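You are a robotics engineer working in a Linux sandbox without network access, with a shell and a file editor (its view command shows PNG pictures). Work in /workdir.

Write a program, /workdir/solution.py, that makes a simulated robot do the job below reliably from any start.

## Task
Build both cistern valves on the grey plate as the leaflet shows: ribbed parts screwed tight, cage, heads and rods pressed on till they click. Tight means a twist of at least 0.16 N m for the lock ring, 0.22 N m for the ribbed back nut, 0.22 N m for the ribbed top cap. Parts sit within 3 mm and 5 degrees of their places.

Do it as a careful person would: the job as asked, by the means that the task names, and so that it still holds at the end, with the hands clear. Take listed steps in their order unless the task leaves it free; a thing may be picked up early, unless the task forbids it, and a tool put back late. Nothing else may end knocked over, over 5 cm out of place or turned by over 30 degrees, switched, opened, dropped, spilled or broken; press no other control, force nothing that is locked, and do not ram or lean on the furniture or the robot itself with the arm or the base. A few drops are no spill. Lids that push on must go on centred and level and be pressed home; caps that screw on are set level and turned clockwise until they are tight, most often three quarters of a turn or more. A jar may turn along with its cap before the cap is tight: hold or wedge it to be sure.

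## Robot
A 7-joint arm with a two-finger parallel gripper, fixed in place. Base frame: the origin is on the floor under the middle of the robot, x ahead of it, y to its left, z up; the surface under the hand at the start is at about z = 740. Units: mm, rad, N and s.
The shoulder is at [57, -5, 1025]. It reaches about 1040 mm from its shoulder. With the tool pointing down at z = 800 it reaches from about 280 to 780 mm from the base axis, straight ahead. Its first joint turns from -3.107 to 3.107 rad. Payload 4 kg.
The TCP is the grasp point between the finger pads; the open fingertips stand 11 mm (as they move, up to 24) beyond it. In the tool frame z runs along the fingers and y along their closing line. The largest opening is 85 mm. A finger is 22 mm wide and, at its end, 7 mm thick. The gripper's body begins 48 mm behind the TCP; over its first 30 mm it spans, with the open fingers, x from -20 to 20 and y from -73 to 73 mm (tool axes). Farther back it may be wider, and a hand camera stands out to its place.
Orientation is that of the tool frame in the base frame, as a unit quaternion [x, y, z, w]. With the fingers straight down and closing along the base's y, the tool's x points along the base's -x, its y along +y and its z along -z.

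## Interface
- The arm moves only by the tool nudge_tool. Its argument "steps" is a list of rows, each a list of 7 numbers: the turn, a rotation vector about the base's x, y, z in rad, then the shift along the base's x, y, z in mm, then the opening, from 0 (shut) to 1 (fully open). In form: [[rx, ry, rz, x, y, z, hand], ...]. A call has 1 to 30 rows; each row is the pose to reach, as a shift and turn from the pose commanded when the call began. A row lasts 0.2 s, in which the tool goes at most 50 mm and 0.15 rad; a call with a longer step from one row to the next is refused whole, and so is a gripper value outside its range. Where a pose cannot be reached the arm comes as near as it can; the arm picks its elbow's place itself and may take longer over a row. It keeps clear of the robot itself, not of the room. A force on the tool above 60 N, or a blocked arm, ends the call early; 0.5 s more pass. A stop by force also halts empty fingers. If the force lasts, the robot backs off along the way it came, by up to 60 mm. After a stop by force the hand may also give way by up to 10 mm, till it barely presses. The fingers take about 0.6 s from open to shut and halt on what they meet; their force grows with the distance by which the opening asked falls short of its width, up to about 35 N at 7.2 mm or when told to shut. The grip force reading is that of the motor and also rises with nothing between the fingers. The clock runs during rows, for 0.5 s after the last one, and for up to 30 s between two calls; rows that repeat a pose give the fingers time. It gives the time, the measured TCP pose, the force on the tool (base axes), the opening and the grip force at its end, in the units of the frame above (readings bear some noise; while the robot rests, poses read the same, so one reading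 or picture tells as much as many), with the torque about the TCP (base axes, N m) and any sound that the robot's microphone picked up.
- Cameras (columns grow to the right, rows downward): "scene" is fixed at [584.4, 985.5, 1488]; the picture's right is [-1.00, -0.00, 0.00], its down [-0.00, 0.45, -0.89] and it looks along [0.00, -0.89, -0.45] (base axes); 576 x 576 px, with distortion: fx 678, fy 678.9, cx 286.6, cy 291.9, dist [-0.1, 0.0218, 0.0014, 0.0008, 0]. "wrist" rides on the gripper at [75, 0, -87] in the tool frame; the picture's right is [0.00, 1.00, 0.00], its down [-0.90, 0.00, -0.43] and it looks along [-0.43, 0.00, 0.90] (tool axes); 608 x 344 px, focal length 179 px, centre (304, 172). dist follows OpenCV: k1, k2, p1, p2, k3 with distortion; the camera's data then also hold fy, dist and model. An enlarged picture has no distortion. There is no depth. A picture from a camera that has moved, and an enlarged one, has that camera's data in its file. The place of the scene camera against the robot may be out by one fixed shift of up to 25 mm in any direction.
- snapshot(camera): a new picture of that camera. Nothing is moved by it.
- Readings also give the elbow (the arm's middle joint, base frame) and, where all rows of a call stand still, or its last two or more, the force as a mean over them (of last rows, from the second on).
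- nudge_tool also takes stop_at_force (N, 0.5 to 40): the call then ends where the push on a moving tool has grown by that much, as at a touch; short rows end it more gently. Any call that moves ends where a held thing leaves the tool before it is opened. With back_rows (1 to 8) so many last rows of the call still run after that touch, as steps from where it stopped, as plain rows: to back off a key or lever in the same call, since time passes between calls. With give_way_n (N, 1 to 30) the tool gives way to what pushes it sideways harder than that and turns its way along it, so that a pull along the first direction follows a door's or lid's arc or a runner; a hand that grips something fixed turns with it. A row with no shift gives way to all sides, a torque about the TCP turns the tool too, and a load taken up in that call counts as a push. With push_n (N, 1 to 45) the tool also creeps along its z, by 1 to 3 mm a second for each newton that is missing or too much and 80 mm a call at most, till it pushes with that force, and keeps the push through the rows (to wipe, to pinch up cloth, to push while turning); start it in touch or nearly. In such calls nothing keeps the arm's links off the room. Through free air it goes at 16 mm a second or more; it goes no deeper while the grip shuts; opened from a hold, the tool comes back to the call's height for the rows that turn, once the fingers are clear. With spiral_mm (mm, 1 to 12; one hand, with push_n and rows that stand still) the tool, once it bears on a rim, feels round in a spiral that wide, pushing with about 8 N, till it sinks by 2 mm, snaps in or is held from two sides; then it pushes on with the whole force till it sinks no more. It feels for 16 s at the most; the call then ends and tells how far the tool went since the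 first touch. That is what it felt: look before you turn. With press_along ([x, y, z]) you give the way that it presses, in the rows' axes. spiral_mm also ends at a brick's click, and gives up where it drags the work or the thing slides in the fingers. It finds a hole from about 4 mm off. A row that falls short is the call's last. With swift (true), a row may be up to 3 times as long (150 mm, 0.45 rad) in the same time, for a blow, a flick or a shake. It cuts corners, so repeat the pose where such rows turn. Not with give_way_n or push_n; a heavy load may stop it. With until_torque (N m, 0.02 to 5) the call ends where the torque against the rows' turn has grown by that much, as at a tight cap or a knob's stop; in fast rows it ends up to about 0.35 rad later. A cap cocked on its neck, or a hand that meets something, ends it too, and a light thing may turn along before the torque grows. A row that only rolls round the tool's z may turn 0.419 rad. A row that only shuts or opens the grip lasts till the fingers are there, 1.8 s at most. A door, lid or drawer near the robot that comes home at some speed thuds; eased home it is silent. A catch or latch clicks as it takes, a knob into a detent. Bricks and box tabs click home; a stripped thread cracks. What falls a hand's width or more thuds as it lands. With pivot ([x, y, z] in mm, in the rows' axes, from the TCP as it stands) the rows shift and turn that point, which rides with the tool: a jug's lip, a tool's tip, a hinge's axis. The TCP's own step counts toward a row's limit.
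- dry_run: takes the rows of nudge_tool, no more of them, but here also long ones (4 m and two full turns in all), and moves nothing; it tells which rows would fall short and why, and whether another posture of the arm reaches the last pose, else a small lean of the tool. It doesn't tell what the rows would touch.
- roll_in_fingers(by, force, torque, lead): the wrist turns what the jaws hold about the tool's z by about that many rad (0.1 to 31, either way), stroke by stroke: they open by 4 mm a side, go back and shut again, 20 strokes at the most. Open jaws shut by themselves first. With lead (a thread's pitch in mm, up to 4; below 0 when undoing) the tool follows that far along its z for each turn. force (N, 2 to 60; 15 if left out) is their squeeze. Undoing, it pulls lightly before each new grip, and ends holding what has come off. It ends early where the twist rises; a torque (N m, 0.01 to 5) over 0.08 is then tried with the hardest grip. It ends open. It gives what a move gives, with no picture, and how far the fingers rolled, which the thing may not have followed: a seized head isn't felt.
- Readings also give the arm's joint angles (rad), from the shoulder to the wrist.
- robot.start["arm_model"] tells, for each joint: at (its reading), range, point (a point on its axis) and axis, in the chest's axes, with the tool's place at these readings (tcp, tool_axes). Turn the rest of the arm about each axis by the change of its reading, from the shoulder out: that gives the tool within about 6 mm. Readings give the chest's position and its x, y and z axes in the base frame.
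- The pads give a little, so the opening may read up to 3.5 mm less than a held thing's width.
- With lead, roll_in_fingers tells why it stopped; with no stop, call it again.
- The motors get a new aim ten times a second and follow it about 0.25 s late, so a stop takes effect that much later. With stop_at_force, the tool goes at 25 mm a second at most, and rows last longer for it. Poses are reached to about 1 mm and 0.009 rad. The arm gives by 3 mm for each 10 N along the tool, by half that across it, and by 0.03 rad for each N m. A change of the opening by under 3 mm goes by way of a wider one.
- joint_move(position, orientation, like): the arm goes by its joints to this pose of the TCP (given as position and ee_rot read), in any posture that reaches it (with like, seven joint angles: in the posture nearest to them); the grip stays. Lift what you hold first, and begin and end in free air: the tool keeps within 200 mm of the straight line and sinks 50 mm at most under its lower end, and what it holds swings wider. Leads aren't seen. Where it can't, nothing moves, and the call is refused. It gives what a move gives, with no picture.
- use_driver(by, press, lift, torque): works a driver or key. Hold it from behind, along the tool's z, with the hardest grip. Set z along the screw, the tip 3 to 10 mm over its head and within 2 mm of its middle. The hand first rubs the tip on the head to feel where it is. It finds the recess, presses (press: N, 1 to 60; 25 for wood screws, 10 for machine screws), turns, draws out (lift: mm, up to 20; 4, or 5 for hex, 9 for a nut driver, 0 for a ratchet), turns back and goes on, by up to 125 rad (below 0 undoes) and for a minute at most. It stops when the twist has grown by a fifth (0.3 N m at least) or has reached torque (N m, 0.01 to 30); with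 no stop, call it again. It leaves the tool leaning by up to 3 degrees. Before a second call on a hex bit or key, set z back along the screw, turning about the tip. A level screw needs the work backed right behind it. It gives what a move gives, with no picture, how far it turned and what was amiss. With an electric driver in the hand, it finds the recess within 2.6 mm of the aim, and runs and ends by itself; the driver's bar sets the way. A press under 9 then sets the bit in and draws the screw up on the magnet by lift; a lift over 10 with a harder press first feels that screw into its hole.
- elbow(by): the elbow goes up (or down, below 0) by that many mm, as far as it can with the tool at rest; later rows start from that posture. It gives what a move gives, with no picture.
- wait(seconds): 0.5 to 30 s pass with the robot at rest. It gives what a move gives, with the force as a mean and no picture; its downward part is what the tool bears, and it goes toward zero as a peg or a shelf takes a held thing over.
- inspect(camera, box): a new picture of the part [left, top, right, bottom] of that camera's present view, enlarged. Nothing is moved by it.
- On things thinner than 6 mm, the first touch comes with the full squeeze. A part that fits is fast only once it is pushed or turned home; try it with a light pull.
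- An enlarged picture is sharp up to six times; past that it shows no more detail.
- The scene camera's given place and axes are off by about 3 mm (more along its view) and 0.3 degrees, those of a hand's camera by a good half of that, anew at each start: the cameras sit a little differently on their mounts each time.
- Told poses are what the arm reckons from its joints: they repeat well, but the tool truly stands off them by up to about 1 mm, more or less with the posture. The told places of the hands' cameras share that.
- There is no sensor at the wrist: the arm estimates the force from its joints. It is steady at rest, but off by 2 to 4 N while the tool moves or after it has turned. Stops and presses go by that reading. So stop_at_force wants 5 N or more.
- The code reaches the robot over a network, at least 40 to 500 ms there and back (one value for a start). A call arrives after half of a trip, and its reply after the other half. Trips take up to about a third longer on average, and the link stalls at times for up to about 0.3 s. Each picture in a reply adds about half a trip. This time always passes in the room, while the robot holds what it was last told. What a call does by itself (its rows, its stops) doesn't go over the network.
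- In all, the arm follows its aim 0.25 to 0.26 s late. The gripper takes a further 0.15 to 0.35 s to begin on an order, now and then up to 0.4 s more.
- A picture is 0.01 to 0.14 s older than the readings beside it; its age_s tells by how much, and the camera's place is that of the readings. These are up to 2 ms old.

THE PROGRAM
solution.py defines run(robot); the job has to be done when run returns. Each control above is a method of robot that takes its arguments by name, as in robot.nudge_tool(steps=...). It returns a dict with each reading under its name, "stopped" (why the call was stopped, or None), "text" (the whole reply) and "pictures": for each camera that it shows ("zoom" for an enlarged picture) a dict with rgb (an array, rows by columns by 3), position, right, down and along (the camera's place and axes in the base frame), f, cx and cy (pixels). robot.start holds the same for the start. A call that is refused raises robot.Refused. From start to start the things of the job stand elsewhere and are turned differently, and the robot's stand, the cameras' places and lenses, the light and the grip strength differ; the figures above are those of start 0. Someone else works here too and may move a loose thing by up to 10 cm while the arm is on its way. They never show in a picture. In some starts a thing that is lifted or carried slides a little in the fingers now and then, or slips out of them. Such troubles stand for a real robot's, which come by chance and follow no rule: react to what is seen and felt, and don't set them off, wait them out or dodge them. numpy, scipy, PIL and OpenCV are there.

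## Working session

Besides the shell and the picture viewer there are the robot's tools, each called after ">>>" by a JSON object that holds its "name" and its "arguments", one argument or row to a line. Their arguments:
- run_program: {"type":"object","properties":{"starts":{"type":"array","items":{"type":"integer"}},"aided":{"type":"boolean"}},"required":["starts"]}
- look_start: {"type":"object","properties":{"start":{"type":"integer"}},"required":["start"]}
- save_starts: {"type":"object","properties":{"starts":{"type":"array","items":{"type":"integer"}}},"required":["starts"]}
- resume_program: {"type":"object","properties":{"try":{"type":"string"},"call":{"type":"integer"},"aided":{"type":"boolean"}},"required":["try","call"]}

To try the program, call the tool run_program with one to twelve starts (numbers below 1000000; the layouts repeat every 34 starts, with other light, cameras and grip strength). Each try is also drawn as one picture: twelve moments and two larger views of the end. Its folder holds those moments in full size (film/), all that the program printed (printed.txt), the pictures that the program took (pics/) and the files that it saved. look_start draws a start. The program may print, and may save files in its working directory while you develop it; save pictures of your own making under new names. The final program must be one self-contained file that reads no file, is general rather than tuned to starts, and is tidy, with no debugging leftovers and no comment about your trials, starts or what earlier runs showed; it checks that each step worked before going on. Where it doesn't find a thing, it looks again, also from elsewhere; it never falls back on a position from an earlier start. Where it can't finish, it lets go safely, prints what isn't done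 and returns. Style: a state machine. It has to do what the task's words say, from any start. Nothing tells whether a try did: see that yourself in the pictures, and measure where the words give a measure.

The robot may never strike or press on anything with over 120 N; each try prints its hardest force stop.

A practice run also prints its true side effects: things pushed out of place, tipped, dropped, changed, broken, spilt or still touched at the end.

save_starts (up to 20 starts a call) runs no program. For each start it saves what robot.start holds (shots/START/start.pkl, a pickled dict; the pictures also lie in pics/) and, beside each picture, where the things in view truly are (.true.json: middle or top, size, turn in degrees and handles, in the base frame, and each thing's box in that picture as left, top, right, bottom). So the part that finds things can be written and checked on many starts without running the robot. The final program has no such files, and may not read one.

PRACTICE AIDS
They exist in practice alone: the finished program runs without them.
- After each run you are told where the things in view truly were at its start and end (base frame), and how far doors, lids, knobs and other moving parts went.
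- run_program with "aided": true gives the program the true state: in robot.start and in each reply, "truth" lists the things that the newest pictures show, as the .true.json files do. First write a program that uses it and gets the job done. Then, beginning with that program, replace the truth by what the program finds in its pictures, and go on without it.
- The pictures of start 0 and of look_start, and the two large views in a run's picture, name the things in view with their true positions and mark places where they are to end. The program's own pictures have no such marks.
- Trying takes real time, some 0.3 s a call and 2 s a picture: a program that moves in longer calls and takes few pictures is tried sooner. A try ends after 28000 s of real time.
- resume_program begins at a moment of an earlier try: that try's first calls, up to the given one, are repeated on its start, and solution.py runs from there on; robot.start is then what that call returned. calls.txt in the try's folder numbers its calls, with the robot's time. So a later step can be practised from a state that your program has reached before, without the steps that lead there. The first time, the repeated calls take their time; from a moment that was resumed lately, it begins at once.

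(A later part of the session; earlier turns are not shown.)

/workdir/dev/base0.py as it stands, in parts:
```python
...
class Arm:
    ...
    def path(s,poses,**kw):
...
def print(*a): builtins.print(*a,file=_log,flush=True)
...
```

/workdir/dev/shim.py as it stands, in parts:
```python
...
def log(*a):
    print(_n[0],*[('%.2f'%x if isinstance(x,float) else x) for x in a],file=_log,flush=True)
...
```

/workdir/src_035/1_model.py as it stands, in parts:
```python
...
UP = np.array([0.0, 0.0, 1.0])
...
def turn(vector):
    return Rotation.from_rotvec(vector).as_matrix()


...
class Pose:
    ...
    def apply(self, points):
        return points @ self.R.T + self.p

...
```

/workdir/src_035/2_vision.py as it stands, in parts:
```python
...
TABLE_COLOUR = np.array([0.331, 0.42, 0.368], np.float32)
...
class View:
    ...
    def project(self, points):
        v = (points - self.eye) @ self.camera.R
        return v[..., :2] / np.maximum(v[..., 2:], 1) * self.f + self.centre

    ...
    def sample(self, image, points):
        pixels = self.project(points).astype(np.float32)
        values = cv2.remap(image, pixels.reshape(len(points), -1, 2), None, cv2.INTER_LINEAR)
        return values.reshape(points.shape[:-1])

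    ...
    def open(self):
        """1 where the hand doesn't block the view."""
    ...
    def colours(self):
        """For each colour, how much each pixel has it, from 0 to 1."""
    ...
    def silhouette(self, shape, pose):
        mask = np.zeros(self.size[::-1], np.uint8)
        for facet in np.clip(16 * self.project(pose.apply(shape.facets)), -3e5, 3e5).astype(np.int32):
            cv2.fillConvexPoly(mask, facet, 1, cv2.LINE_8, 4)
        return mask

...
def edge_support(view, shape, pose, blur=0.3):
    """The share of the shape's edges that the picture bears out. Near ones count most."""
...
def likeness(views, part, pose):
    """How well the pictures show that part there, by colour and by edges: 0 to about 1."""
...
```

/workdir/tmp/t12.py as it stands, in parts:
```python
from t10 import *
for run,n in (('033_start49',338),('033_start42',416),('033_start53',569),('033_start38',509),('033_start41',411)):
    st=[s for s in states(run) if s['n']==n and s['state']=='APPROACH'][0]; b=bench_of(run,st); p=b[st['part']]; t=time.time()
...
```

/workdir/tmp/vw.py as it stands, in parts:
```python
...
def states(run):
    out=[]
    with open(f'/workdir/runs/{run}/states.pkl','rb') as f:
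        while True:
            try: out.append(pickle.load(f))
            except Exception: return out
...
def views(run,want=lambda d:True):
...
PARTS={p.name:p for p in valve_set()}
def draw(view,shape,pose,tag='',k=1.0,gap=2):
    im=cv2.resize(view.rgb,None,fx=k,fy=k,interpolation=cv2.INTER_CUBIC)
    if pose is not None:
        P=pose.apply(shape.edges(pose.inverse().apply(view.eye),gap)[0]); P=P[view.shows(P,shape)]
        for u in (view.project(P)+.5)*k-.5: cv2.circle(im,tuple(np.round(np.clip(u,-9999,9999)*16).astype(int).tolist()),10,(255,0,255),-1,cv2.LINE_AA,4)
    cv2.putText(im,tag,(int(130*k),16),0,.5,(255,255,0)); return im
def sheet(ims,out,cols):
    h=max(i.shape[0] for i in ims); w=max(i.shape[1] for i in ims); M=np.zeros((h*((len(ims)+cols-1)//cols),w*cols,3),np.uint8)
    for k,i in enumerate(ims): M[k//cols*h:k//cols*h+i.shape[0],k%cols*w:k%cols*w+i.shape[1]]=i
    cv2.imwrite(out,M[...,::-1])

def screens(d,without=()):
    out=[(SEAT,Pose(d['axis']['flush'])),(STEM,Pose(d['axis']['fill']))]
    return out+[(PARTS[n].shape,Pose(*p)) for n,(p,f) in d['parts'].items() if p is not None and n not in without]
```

View /workdir/runs/035_start75/film.png

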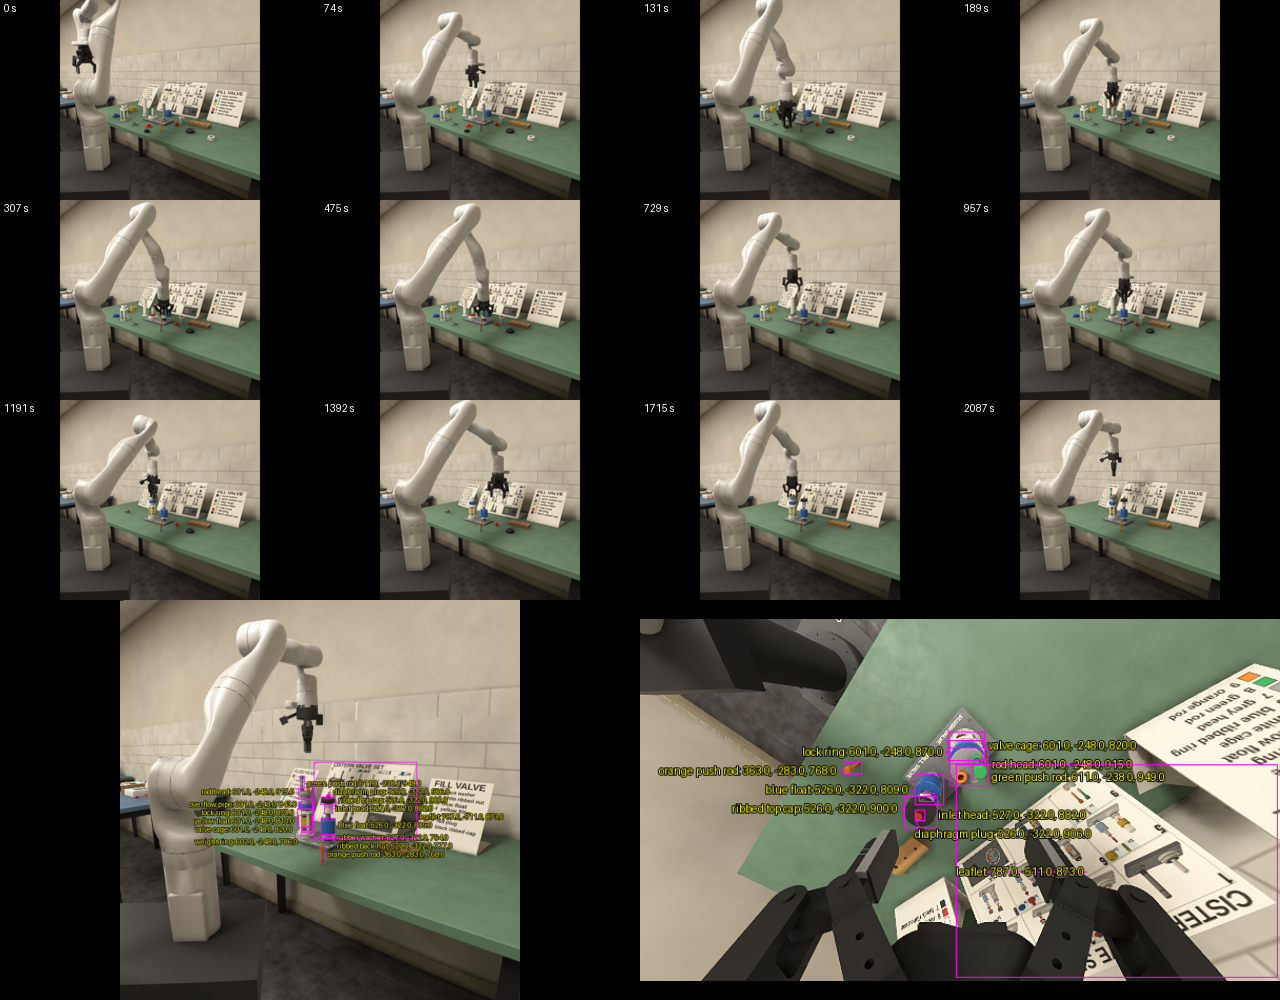

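```bash
cd /workdir/tmp && cat vw.py t10.py | head -70; tail -n +1 reg.py | head -60; ../tmp/S 035_start75 0 30 | grep -i 'found\|rect'
```

```text
import pickle,sys,time,glob
for f in ('1_model','2_vision','3_arm','4_bench'): exec(open(f'/workdir/src/{f}.py').read())
np.set_printoptions(suppress=True,precision=2,linewidth=220)
import gzip
def states(run):
    out=[]
    with open(f'/workdir/runs/{run}/states.pkl','rb') as f:
        while True:
            try: out.append(pickle.load(f))
            except Exception: return out
def log(*a): pass
def err(*a): return ''
def mount_of(run):
    if glob.glob(f'/workdir/runs/{run}/states.pkl'): return states(run)[-1]['mount']
    return pickle.load(gzip.open(sorted(glob.glob(f'/workdir/runs/{run}/state*.gz'))[-1]))['mount']
def views(run,want=lambda d:True):
    m=mount_of(run); out=[]
    with open(f'/workdir/runs/{run}/views.pkl','rb') as f:
        while True:
            try: d=pickle.load(f)
            except Exception: break
            if not want(d): continue
            if isinstance(d['pic']['rgb'],bytes): d['pic']['rgb']=cv2.imdecode(np.frombuffer(d['pic']['rgb'],np.uint8),1)[...,::-1].copy()
            d['view']=View(d['pic'],Pose(*d['tool']),d['opening'],d['table'],m); d['pose']=d['pose'] and Pose(*d['pose']); d['run']=run; out.append(d)
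    return out
PARTS={p.name:p for p in valve_set()}
def draw(view,shape,pose,tag='',k=1.0,gap=2):
    im=cv2.resize(view.rgb,None,fx=k,fy=k,interpolation=cv2.INTER_CUBIC)
    if pose is not None:
        P=pose.apply(shape.edges(pose.inverse().apply(view.eye),gap)[0]); P=P[view.shows(P,shape)]
        for u in (view.project(P)+.5)*k-.5: cv2.circle(im,tuple(np.round(np.clip(u,-9999,9999)*16).astype(int).tolist()),10,(255,0,255),-1,cv2.LINE_AA,4)
    cv2.putText(im,tag,(int(130*k),16),0,.5,(255,255,0)); return im
def sheet(ims,out,cols):
    h=max(i.shape[0] for i in ims); w=max(i.shape[1] for i in ims); M=np.zeros((h*((len(ims)+cols-1)//cols),w*cols,3),np.uint8)
    for k,i in enumerate(ims): M[k//cols*h:k//cols*h+i.shape[0],k%cols*w:k%cols*w+i.shape[1]]=i
    cv2.imwrite(out,M[...,::-1])

def screens(d,without=()):
    out=[(SEAT,Pose(d['axis']['flush'])),(STEM,Pose(d['axis']['fill']))]
    return out+[(PARTS[n].shape,Pose(*p)) for n,(p,f) in d['parts'].items() if p is not None and n not in without]
from vw import *
import vw
def bench_of(run,st):
    plan=pickle.load(gzip.open(f'/workdir/runs/{run}/plan.gz')); b=Bench(); P=lambda x: x and Pose(*x)
    for p,(pose,fitted) in zip(b.parts,st['parts']): p.pose,p.fitted=P(pose),fitted
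    b.plate,b.rack,b.axis=P(st['plate']),st['rack'],st['axis']
    b.plan=Plan.__new__(Plan); b.plan.points,b.plan.bare,b.plan.top,b.leaflets,b.free=plan; b.plan.views=[]; o=b.plan.points[0,0]; yy,xx=np.mgrid[:b.free.shape[0],:b.free.shape[1]]; b.plan.points=o+3.0*np.stack([xx,yy,0*xx],-1)
    return b
if __name__=='__main__':
    vw.log=lambda *a: print(*a)
    S=states('029_start10')
    for st in [s for s in S if s['part']=='orange push rod' and s['state']=='APPROACH'][:2]:
        b=bench_of('029_start10',st); p=b['orange push rod']
        print(st['n'],np.round(b.rack,1),p.pose.p,p.pose.R[:,2])
        b.rack=[306,-534,760,2,70,28,.32]
        print(gaps([b.rack],p.pose.apply(np.array([[0,0,0],[0,0,56.]])))[0])
        g=b.picking(p); print(g)
from vw import *
import multiprocessing as mp, vw
what=sys.argv[1].split(','); runs=sys.argv[2:] or [f'029_start{s}' for s in (1,2,3,7,8,9,10,11,13,18)]
def one(run):
    out=[]; st=states(run)[0]
    if 'scan' in what:
        t=time.time(); D=views(run,lambda d:d['tag']=='scan' and d['n']<40); T=D[-1]['truth']; L=[]; vw.log=lambda *a:L.append(a)
        for d in D: d['view'].remount(np.zeros(6))
        b=Bench(); pl=Plan([d['view'] for d in D]); b.take_in(pl); b.find_standing(pl)
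        lo=min((a[3],a[1]) for a in L if a[0]=='found')
        print(run,'bad',[p.name for p in b.parts if p.pose is None or apart(p.pose.p,T[p.name]['centre'])>6],'axis off %.1f'%apart(b.axis['flush'],states(run)[-1]['axis']['flush']),'lowest %.2f %s'%lo,'rack',b.rack and np.round(b.rack,1),'%.0fs'%(time.time()-t),flush=True)
    if 'cal' in what:
        D=views(run,lambda d:d['tag']=='cal')[-8:]; S=[(d['view'],(SEAT,STEM)[d['name']=='stem'],int(d['name']=='stem')) for d in D]
        m,P=calibrate(S,[D[0]['axis']['flush'],D[0]['axis']['fill']])
        print(run,'dmount',(m-st['mount'])[:3],np.degrees(m-st['mount'])[3:],'daxis',(P-[st['axis']['flush'],st['axis']['fill']])[:,:2].ravel(),'%.2f'%apart(*P),'%.2f'%np.mean([edge_support(v,s,Pose(P[i])) for v,s,i in S]),flush=True)
    if 'loose' in what:
        for d in views(run,lambda d:d['tag']=='loose'):
            v,part=d.pop('view'),PARTS[d['name']]; v.screens=screens(d); c=d['truth'][d['name']]['centre']; P0=Pose(*d['parts'][d['name']][0])
            P=face_sockets([v],part,fit_shape([v],part.shape,P0,SLIDE,(8,4,2,1)))
            out.append(('loose' if apart(P0.p,c)<9 else 'gone',d['name'],[*(P.apply(part.shape.middle)-c)@v.tool.R,likeness([v],part,P)]))
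    if 'check' in what:
        D=views(run,lambda d:d['tag']=='check')
        for a,b in zip(D[::2],D[1::2]):
            vs=[a.pop('view'),b.pop('view')]; part=PARTS[a['name']]
            for v in vs: v.screens=screens(a)
            B=Bench(); B.axis=a['axis']; B.plate=Pose(*states(run)[-1]['plate'])
            for p in B.parts: p.pose=a['parts'][p.name][0] and Pose(*a['parts'][p.name][0])
            s,P=seated_pose(vs,part,B.place_of(part),22)
            out.append(('check',a['name'],[*(P.apply(part.shape.middle)-a['truth'][a['name']]['centre']),s]))
    return out
if __name__=='__main__':
    R=sum(mp.Pool(2).map(one,runs,1),[])
    for n in PARTS:
        txt=''
        for tag in('loose','check','gone'):
            a=np.array([r[2] for r in R if r[:2]==(tag,n)])
            if len(a): txt+=f' | {tag} '+' '.join('%4.1f±%.1f'%(a[:,j].mean(),a[:,j].std()) for j in range(3))+' %.2f min %.2f'%(a[:,3].mean(),a[:,3].min())
        if txt: print('%-16s'%n,txt)
27 rectangle (101.0, 55.0) 0.85422784 (([564., -291., 740.]), 0.77)
27 rectangle (70.0, 28.0) 0.86486346 (([426., -546., 740.]), 0.805)
27 found ribbed back nut [220.78 -533.88 740. ] 0.55 
27 found weight ring [500.39 -122.96 740. ] 0.54 
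27 found blue float [673.87 -380.47 740. ] 0.54 
27 found flush seal [450.52 -216.59 740. ] 0.52 
27 found yellow float [888.67 -85.96 740. ] 0.51 
27 found overflow pipe [714.48 -195.68 740. ] 0.49 
27 found ribbed top cap [331.35 -454.78 740. ] 0.48 
27 found inlet head [499.24 -443.97 740. ] 0.47 
27 found lock ring [704.71 35.54 740. ] 0.47 
27 found inlet filter [511.99 -567.74 740. ] 0.44 
27 found valve cage [606.38 -42.62 740. ] 0.43 
27 found diaphragm plug [449.25 -398.76 740. ] 0.40 
27 found rod head [822.02 -41.18 740. ] 0.38 
27 found rubber washer [368.66 -202.85 740. ] 0.35 
```

```bash
cd /workdir/tmp && cat > q1.py <<'EOF'
from vw import *
run='035_start75'
D=views(run,lambda d:d['tag']=='scan' and 677<d['n']<704)
ims=[]
P=np.array([363,-283,775.]); part=PARTS['orange push rod']
for d in D:
    v=d['view']; u=v.project(P)
    if 20<u[0]<588 and 20<u[1]<324:
        x,y=u.astype(int); w=np.s_[y-20:y+20,x-20:x+20]
        rgb=cv2.GaussianBlur(v.rgb.astype(np.float32)+1,(0,0),.8)*(TABLE_COLOUR/v.table); hsv=cv2.cvtColor(rgb,cv2.COLOR_RGB2HSV)
        h=v.project(np.array([363,-283,790.])).astype(int)
        print(d['n'],v.table,v.rgb[h[1],h[0]],hsv[h[1],h[0]],likeness([v],part,Pose(np.array([363,-283,740.]))))
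        ims.append(cv2.resize(np.vstack([v.rgb[w],np.dstack([v.colours['orange'][w]*255]*3).astype(np.uint8)]),None,fx=5,fy=5,interpolation=cv2.INTER_NEAREST))
sheet(ims,'a.png',8)
EOF
python3 q1.py;  ../tmp/S 035_start75 25 800 | grep -i 'push rod' | cut -c1-120 | head -40
```

```text
695 [121. 140. 109.] [231 137  65] [27.91  0.64  0.63] 0.18204705798103238
697 [121. 140. 109.] [237 148  87] [25.66  0.54  0.64] 0.0722361062250954
699 [121. 140. 109.] [226 126  56] [26.59  0.69  0.61] 0.2736094661327743
701 [121. 140. 109.] [222 121  49] [26.66  0.73  0.6 ] 0.3389195234441922
703 [121. 140. 109.] [220 112  33] [27.77  0.8   0.6 ] 0.3049321277325752
312 found green push rod [765.02 -236.33 740. ] 0.37 
656 == APPROACH green push rod 1 clicks 3 real 1744
660 loose green push rod 0.64 [-0.8 -0.43 0. ] 
660 == PICK green push rod 1 clicks 3 real 1752
662 loose green push rod 0.54 [0.3 0.25 0. ] 
664 == CARRY green push rod 1 clicks 3 real 1757
666 == LINE_UP green push rod 1 clicks 3 real 1762
667 held green push rod 0.36 [-0.34 0.4 0.43] 
668 == INSERT green push rod 1 clicks 3 real 1766
669 == CLICK green push rod 1 clicks 4 real 1770
669 == RELEASE green push rod 1 clicks 4 real 1770
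670 == CHECK green push rod 1 clicks 4 real 1772
677 check green push rod 0.44 [0.28 0.1 0. ] 
677 check green push rod 0.44 [0.28 0.1 0. ] 
677 == CHOOSE green push rod 1 clicks 4 real 1781
677 == SEARCH orange push rod 1 clicks 4 real 1781
703 == SEARCH_GUIDE orange push rod 1 clicks 4 real 1811
707 check orange push rod 0.01 [0.11 0.2 0. ] 
707 check orange push rod 0.01 [0.11 0.2 0. ] 
707 == SEARCH orange push rod 2 clicks 4 real 1819
733 == SEARCH_GUIDE orange push rod 2 clicks 4 real 1849
737 check orange push rod 0.02 [-0.27 0.19 0. ] 
737 check orange push rod 0.02 [-0.27 0.19 0. ] 
737 == SEARCH orange push rod 3 clicks 4 real 1857
763 == SEARCH_GUIDE orange push rod 3 clicks 4 real 1887
767 check orange push rod 0.02 [0.74 0.91 6.2 ] 
767 check orange push rod 0.02 [0.74 0.91 6.2 ] 
767 == SEARCH orange push rod 4 clicks 4 real 1895
793 == SEARCH_GUIDE orange push rod 4 clicks 4 real 1926
797 check orange push rod 0.01 [0.1 0.1 0. ] 
797 check orange push rod 0.01 [0.1 0.1 0. ] 
```

View /workdir/tmp/a.png

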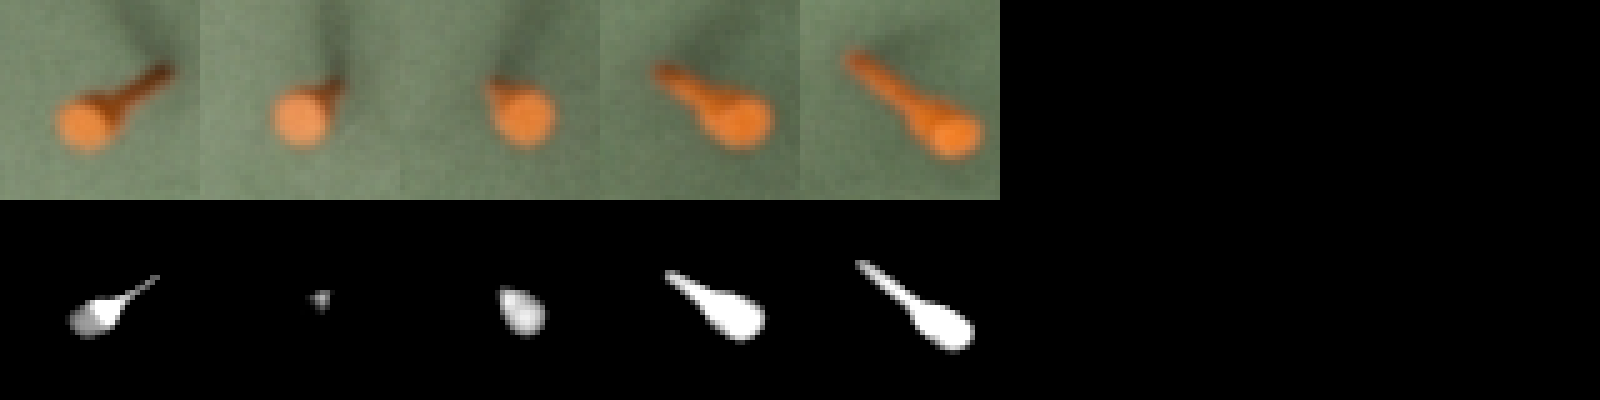

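```bash
cd /workdir/tmp && cat > q2.py <<'EOF'
import glob,re,collections,numpy as np
names=["rubber washer","flush seal","ribbed back nut","overflow pipe","blue float","weight ring","inlet filter","yellow float","inlet head","valve cage","lock ring","diaphragm plug","ribbed top cap","rod head","green push rod","orange push rod"]
R=collections.defaultdict(list)
for f in sorted(glob.glob('/workdir/runs/03[1-9]*/log.txt')+glob.glob('/workdir/runs/04*/log.txt')):
    run=f.split('/')[3].replace('start','')
    for l in open(f):
        m=re.match(r'(\d+) (found|loose|held|check) ([a-z ]+?) (?:\[[^]]*\] )?(\d\.\d+)',l)
        if m and (m[2]!='found' or int(m[1])<40): R[m[2],m[3]].append((float(m[4]),run,int(m[1])))
for t in('found','loose','check'):
    print(t)
    for n in names:
        a=sorted(set(R[t,n])); print('  %-16s n%3d med %.2f'%(n,len(a),np.median([x[0] for x in a])),' '.join('%.2f(%s:%d)'%x for x in [x for x in a if x[0]>.05][:4]))
EOF
python3 q2.py
```

```text
found
  rubber washer    n 31 med 0.50 0.35(035_75:27) 0.44(031_12:23) 0.44(033_42:27) 0.44(035_70:27)
  flush seal       n 31 med 0.67 0.52(035_75:27) 0.57(031_10:27) 0.59(035_71:27) 0.61(031_12:23)
  ribbed back nut  n 31 med 0.62 0.50(035_71:27) 0.51(032_38:27) 0.53(031_12:23) 0.55(035_75:27)
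  overflow pipe    n 31 med 0.62 0.43(031_12:23) 0.49(035_75:27) 0.54(032_42:27) 0.55(033_42:27)
  blue float       n 31 med 0.70 0.54(035_75:27) 0.60(031_17:27) 0.60(032_38:27) 0.61(033_42:27)
  weight ring      n 31 med 0.62 0.51(035_71:27) 0.54(031_17:27) 0.54(035_75:27) 0.55(031_12:23)
  inlet filter     n 31 med 0.51 0.32(032_47:24) 0.32(035_71:27) 0.42(035_81:24) 0.44(033_42:27)
  yellow float     n 31 med 0.69 0.51(035_75:27) 0.60(032_42:27) 0.60(033_42:27) 0.61(035_71:27)
  inlet head       n 31 med 0.61 0.47(035_75:27) 0.48(035_71:27) 0.50(032_38:27) 0.52(031_14:26)
  valve cage       n 31 med 0.52 0.43(032_38:27) 0.43(035_75:27) 0.46(033_38:27) 0.46(035_71:27)
  lock ring        n 31 med 0.68 0.47(035_75:27) 0.57(032_38:27) 0.61(031_14:26) 0.61(033_38:27)
  diaphragm plug   n 31 med 0.60 0.40(035_75:27) 0.51(031_17:27) 0.52(035_71:27) 0.54(032_38:27)
  ribbed top cap   n 31 med 0.61 0.48(035_75:27) 0.51(035_71:27) 0.52(031_14:26) 0.56(031_16:27)
  rod head         n 29 med 0.54 0.38(035_75:27) 0.45(035_71:27) 0.46(033_42:27) 0.47(032_42:27)
  green push rod   n 30 med 0.54 0.35(031_17:27) 0.36(032_42:27) 0.36(033_42:27) 0.39(035_71:27)
  orange push rod  n 28 med 0.47 0.32(033_38:27) 0.35(035_71:27) 0.36(031_14:26) 0.37(031_12:23)
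loose
  rubber washer    n100 med 0.71 0.29(035_77:43) 0.31(035_77:45) 0.39(033_45:94) 0.41(033_45:64)
  flush seal       n 80 med 0.75 0.64(031_17:70) 0.66(035_71:109) 0.66(035_71:111) 0.67(031_5:67)
  ribbed back nut  n 97 med 0.56 0.43(032_42:180) 0.49(035_75:92) 0.50(032_41:234) 0.50(032_42:130)
  overflow pipe    n131 med 0.56 0.32(032_38:660) 0.37(032_38:658) 0.37(032_53:325) 0.38(033_53:332)
  blue float       n 65 med 0.71 0.57(033_35:539) 0.58(035_75:237) 0.59(033_42:328) 0.62(031_10:247)
  weight ring      n 56 med 0.62 0.56(033_42:351) 0.57(035_87:307) 0.58(031_10:270) 0.58(031_5:275)
  inlet filter     n 76 med 0.70 0.45(035_75:325) 0.48(035_75:323) 0.55(033_41:438) 0.56(033_42:434)
  yellow float     n 60 med 0.75 0.55(033_42:509) 0.65(035_70:297) 0.65(035_75:368) 0.67(033_42:459)
  inlet head       n 56 med 0.60 0.42(033_53:683) 0.50(033_42:533) 0.50(035_76:360) 0.52(035_71:414)
  valve cage       n 52 med 0.48 0.30(033_38:717) 0.40(031_12:398) 0.41(032_47:598) 0.42(035_75:412)
  lock ring        n 48 med 0.67 0.60(035_75:432) 0.61(031_10:518) 0.61(035_70:362) 0.61(035_87:412)
  diaphragm plug   n 62 med 0.73 0.31(031_15:539) 0.35(031_15:537) 0.53(031_15:516) 0.55(031_15:561)
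  ribbed top cap   n 44 med 0.48 0.27(033_38:852) 0.29(033_38:904) 0.30(035_71:560) 0.32(035_72:536)
  rod head         n 44 med 0.58 0.43(035_72:619) 0.44(033_38:1023) 0.46(035_70:549) 0.46(035_87:640)
  green push rod   n 40 med 0.62 0.44(035_71:686) 0.46(035_71:688) 0.54(035_75:662) 0.57(035_70:601)
  orange push rod  n 36 med 0.59 0.49(035_71:731) 0.53(033_41:1135) 0.53(035_72:693) 0.53(035_76:672)
check
  rubber washer    n 33 med 0.53 0.35(034_45:62) 0.37(033_45:60) 0.42(035_75:63) 0.44(031_10:64)
  flush seal       n 31 med 0.57 0.48(035_75:85) 0.50(032_41:181) 0.51(032_42:123) 0.51(035_70:85)
  ribbed back nut  n 29 med 0.52 0.45(033_42:300) 0.46(035_71:248) 0.47(035_70:208) 0.47(035_75:210)
  overflow pipe    n 29 med 0.55 0.46(035_75:231) 0.47(031_15:237) 0.48(033_42:322) 0.48(033_53:435)
  blue float       n 26 med 0.56 0.43(035_75:252) 0.47(031_10:263) 0.48(035_71:345) 0.51(035_70:251)
  weight ring      n 25 med 0.56 0.47(035_75:273) 0.49(035_70:272) 0.51(035_71:365) 0.52(033_38:460)
  inlet filter     n 25 med 0.46 0.33(035_75:361) 0.34(033_42:453) 0.37(035_70:292) 0.37(035_71:386)
  yellow float     n 27 med 0.56 0.43(035_75:384) 0.44(033_42:527) 0.46(035_70:314) 0.47(031_10:379)
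  inlet head       n 29 med 0.43 0.31(035_71:431) 0.35(035_75:406) 0.36(035_76:376) 0.38(031_15:348)
  valve cage       n 24 med 0.35 0.28(035_71:452) 0.28(035_75:427) 0.32(035_70:356) 0.32(035_77:349)
  lock ring        n 40 med 0.46 0.36(035_71:522) 0.39(031_10:601) 0.39(035_75:497) 0.39(035_75:508)
  diaphragm plug   n 19 med 0.56 0.45(035_70:461) 0.46(035_75:529) 0.49(035_71:555) 0.51(031_10:621)
  ribbed top cap   n 19 med 0.41 0.29(031_10:712) 0.31(035_75:611) 0.32(031_0:569) 0.34(035_70:543)
  rod head         n 44 med 0.42 0.29(031_10:755) 0.31(035_76:627) 0.33(035_75:656) 0.34(035_71:682)
  green push rod   n 18 med 0.49 0.41(035_87:699) 0.44(035_75:677) 0.45(031_10:776) 0.45(035_71:727)
  orange push rod  n 21 med 0.45 0.37(035_70:640) 0.40(031_10:798) 0.40(035_71:749) 0.43(033_53:1232)
```

```bash
cd /workdir/tmp && cat > q3.py <<'EOF'
from vw import *
ims=[]
for run,n in [('035_start77',43),('033_start38',852),('035_start71',560),('035_start72',536),('033_start38',717)]:
    d=views(run,lambda d:d['tag']=='loose' and d['n']==n)[0]; v=d['view']; part=PARTS[d['name']]; v.screens=screens(d)
    ins=v.silhouette(part.shape,d['pose'])
    print(run,n,likeness([v],part,d['pose']),edge_support(v,part.shape,d['pose']),cv2.mean(v.colours[part.colour],ins)[0],np.median(v.rgb[ins>0],0),np.median(v.rgb[v.colours['table']>.5],0))
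    ims.append(np.vstack([draw(v,part.shape,d['pose'],run[4:],gap=6)[:,130:-130],np.dstack([v.colours[part.colour][:,130:-130]*255]*3).astype(np.uint8)]))
sheet(ims,'a.png',8)
EOF
python3 q3.py
```

```text
035_start77 43 0.28825373233534857 0.2581905376879141 0.6159623535608242 [42. 44. 31.] [105. 116.  88.]
033_start38 852 0.27190308200961977 0.7275062650343632 0.14186486335809387 [115. 111. 106.] [80. 92. 74.]
035_start71 560 0.3040265991514209 0.6403748579928826 0.20322224124785335 [116. 114. 109.] [ 92. 106.  86.]
035_start72 536 0.31821894580407406 0.7422596917761715 0.19027570459536827 [ 94.  97. 100.] [74. 92. 80.]
033_start38 717 0.30489467941179327 0.4378332440238337 0.3848469561294582 [99. 94. 81.] [111. 131. 107.]
```

View /workdir/tmp/a.png

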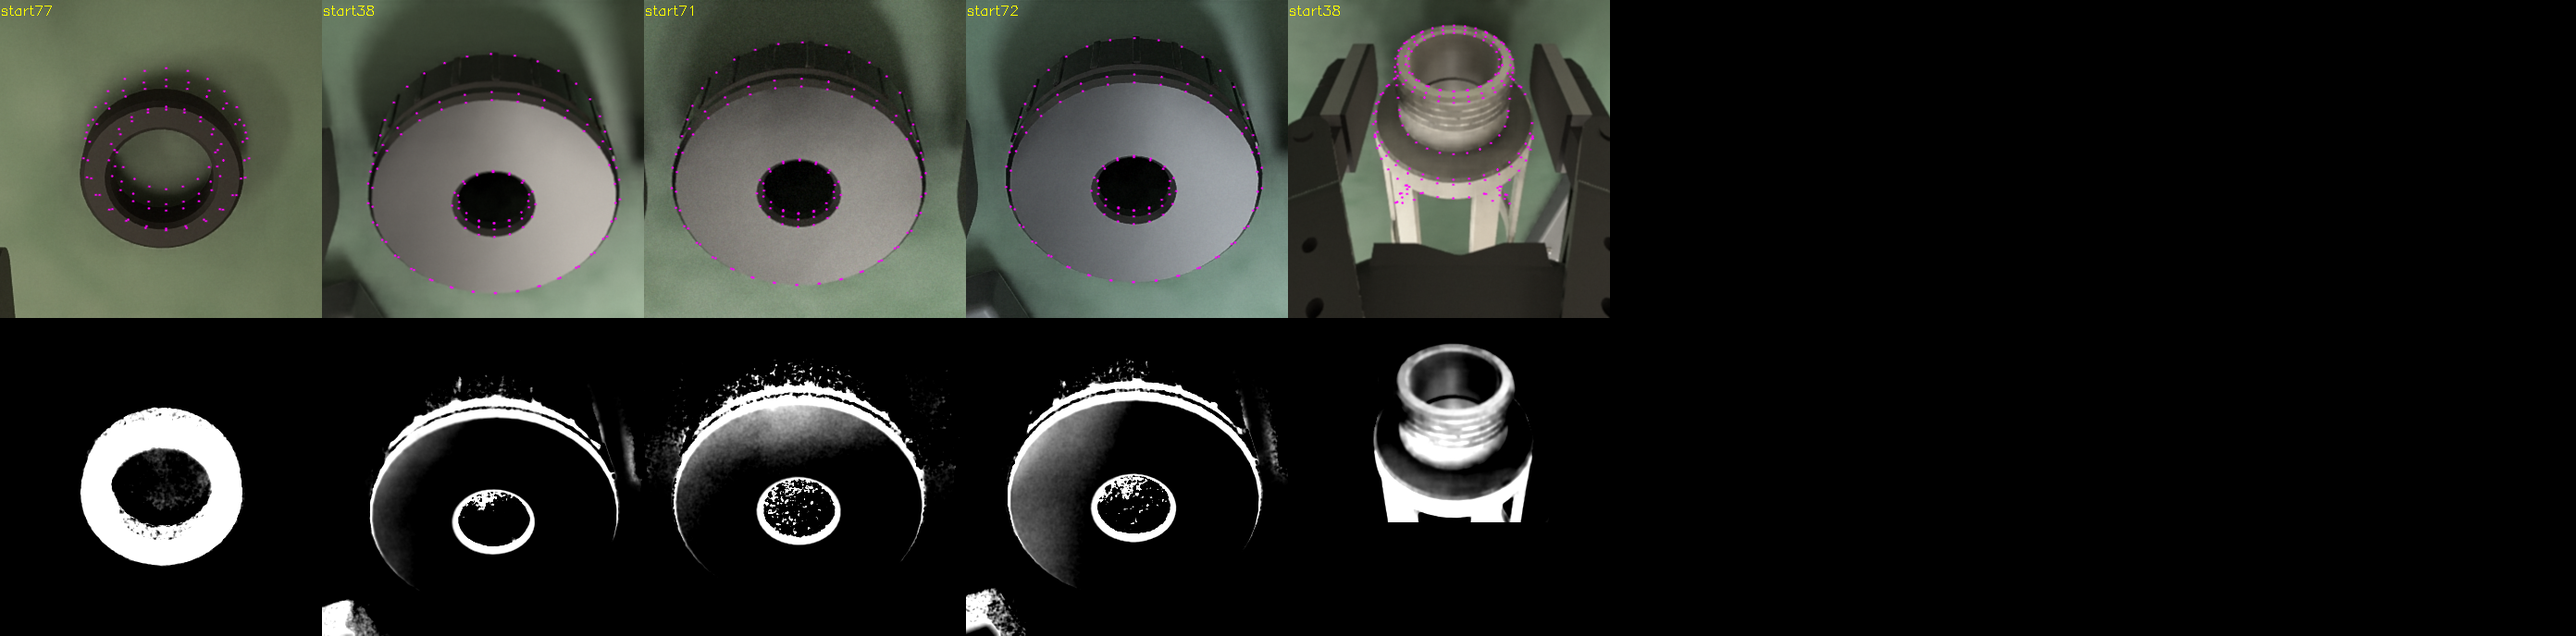

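```bash
cd /workdir/tmp && cat > q4.py <<'EOF'
from vw import *
import multiprocessing as mp, os
runs=sorted(os.path.basename(d) for d in glob.glob('/workdir/runs/03[15]_*')+glob.glob('/workdir/runs/032_*'))
def hsv(v):
    rgb=cv2.GaussianBlur(v.rgb.astype(np.float32)+1,(0,0),.8)*(TABLE_COLOUR/v.table); h=cv2.cvtColor(rgb,cv2.COLOR_RGB2HSV)
    h[...,2]/=np.median(h[...,2][v.colours['table']>.5]); return h
def one(run):
    S=states(run); st=S[0]; D=views(run,lambda d:d['tag']=='scan' and d['n']<40); r=st['rack']
    pose=next((s['parts'][15][0] for s in S if s['parts'][15][0]),None) or (np.array([363,-283,740.]),np.eye(3))
    W=[];O=[]
    for d in D:
        v=d['view']; h=hsv(v)
        P=Pose(*pose).apply(np.array([[0,0,55.]]))
        if v.sample(v.open,P)[0]>.99: O.append([v.sample(np.ascontiguousarray(h[...,i]),P)[0] for i in range(3)])
        if r:
            P=Pose(np.array(r[:3]),turn(r[6]*UP)).apply(np.array([[x,y,0.] for x in range(-55,56,10) for y in(-18,18)]))
            if v.sample(v.open,P).min()>.99: W.append([np.median(v.sample(np.ascontiguousarray(h[...,i]),P)) for i in range(3)])
    f=lambda A:' '.join('%.2f/%.2f'%(a[1],a[1]*a[2]) for a in A if 10<a[0]<45)
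    return '%s rod h%.0f %s | wood h%.0f %s'%(run[:3]+run[9:],np.median([a[0] for a in O]),f(O),np.median([a[0] for a in W]),f(W[:4]))
print('\n'.join(mp.Pool(2).map(one,runs,1)))
EOF
python3 q4.py 2>&1 | cut -c1-170
```

```text
0310 rod h27 0.85/1.61 0.82/1.42 0.81/1.43 | wood h31 0.52/0.64 0.51/0.57 0.51/0.64
03110 rod h25 0.80/0.93 0.72/0.93 0.66/0.93 0.76/0.89 0.87/0.91 0.89/1.00 0.78/0.89 0.92/0.91 | wood h31 0.49/0.66 0.50/0.65 0.46/0.59 0.49/0.62
03112 rod h28 0.80/1.45 0.80/1.43 0.67/1.22 0.62/1.07 0.77/1.45 0.76/1.42 0.79/1.38 | wood h32 0.50/0.61 0.49/0.57 0.50/0.64
03114 rod h25 0.80/1.58 0.77/1.47 0.67/1.31 0.76/1.42 | wood h31 0.51/0.67 0.50/0.67 0.51/0.66 0.50/0.67
03115 rod h26 0.80/1.52 0.75/1.36 0.79/1.44 0.78/1.44 | wood h31 0.51/0.56 0.47/0.61 0.47/0.63 0.49/0.60
03116 rod h25 0.59/1.13 0.83/1.32 0.81/1.23 0.78/1.27 0.79/1.45 0.77/1.33 | wood h31 0.49/0.57 0.50/0.58 0.51/0.59 0.51/0.53
03117 rod h26 0.76/1.27 0.78/1.23 0.66/1.22 0.69/1.35 0.75/1.40 0.77/1.41 0.81/1.43 0.81/1.35 0.79/1.43 | wood h32 0.50/0.59 0.50/0.64 0.48/0.67 0.48/0.69
0315 rod h28 0.73/1.25 0.78/1.29 | wood h32 0.49/0.61 0.50/0.58 0.49/0.59
03235 rod h27 0.72/1.31 0.48/0.91 0.79/1.56 0.76/1.44 0.71/1.38 0.78/1.39 | wood h32 0.51/0.65 0.50/0.60 0.50/0.64 0.50/0.68
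03238 rod h28 0.69/1.21 0.48/0.95 0.69/1.31 0.69/1.23 0.70/1.28 | wood h33 0.49/0.68 0.49/0.65 0.50/0.63
03241 rod h26 0.77/1.32 0.73/1.37 0.67/1.22 0.67/1.19 0.78/1.31 | wood h32 0.49/0.55 0.49/0.58 0.49/0.61 0.48/0.64
03242 rod h28 0.78/1.12 0.65/1.14 0.65/1.11 0.76/1.25 0.80/1.23 0.83/1.23 0.82/1.23 | wood h34 0.49/0.53 0.46/0.58 0.45/0.61 0.49/0.58
03245 rod h26 0.74/1.25 0.78/1.37 0.77/1.31 0.60/1.04 0.71/1.27 0.79/1.37 0.78/1.25 | wood h32 0.48/0.64 0.48/0.59 0.48/0.63
03247 rod h26 0.82/1.54 0.82/1.59 0.83/1.37 | wood h33 0.51/0.72 0.49/0.67 0.50/0.65
03249 rod h26 0.79/1.47 0.77/1.38 0.79/1.52 0.76/1.39 | wood h31 0.47/0.62 0.51/0.55 0.51/0.56 0.51/0.58
03253 rod h28 0.82/1.21 0.80/1.27 0.77/1.35 0.76/1.36 0.80/1.21 | wood h33 0.49/0.62 0.48/0.56 0.49/0.59
03570 rod h28 0.70/1.05 0.74/1.12 0.76/1.45 0.74/1.47 0.71/1.23 | wood h34 0.50/0.60 0.48/0.58 0.46/0.59 0.49/0.56
03571 rod h26 0.53/1.15 0.80/1.36 0.83/1.41 0.82/1.39 0.76/1.38 0.79/1.52 0.78/1.47 | wood h31 0.48/0.60 0.51/0.55 0.51/0.55 0.50/0.53
03572 rod h26 0.75/1.40 0.76/1.46 0.58/1.25 0.74/1.49 0.75/1.42 | wood h32 0.50/0.67 0.49/0.66 0.50/0.65
03575 rod h28 0.60/0.99 0.52/0.86 0.69/1.10 0.77/1.22 0.76/1.21 | wood h34 0.49/0.57 0.49/0.57 0.48/0.60
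03576 rod h25 0.81/1.25 0.79/1.29 0.68/1.39 0.78/1.60 0.83/1.53 0.83/1.41 0.81/1.23 | wood h31 0.51/0.50 0.50/0.57 0.46/0.62 0.48/0.65
03577 rod h28 0.67/1.26 0.72/1.22 0.79/1.22 0.83/1.41 0.81/1.38 0.76/1.36 0.70/1.32 0.71/1.25 | wood h33 0.46/0.62 0.50/0.57 0.51/0.52 0.48/0.65
03581 rod h27 0.81/1.57 0.79/1.38 0.80/1.28 | wood h33 0.49/0.66 0.49/0.63 0.50/0.63
03587 rod h26 0.80/1.48 0.82/1.36 0.83/1.25 0.81/1.62 0.80/1.45 | wood h31 0.49/0.64 0.51/0.67 0.50/0.61 0.50/0.66
```

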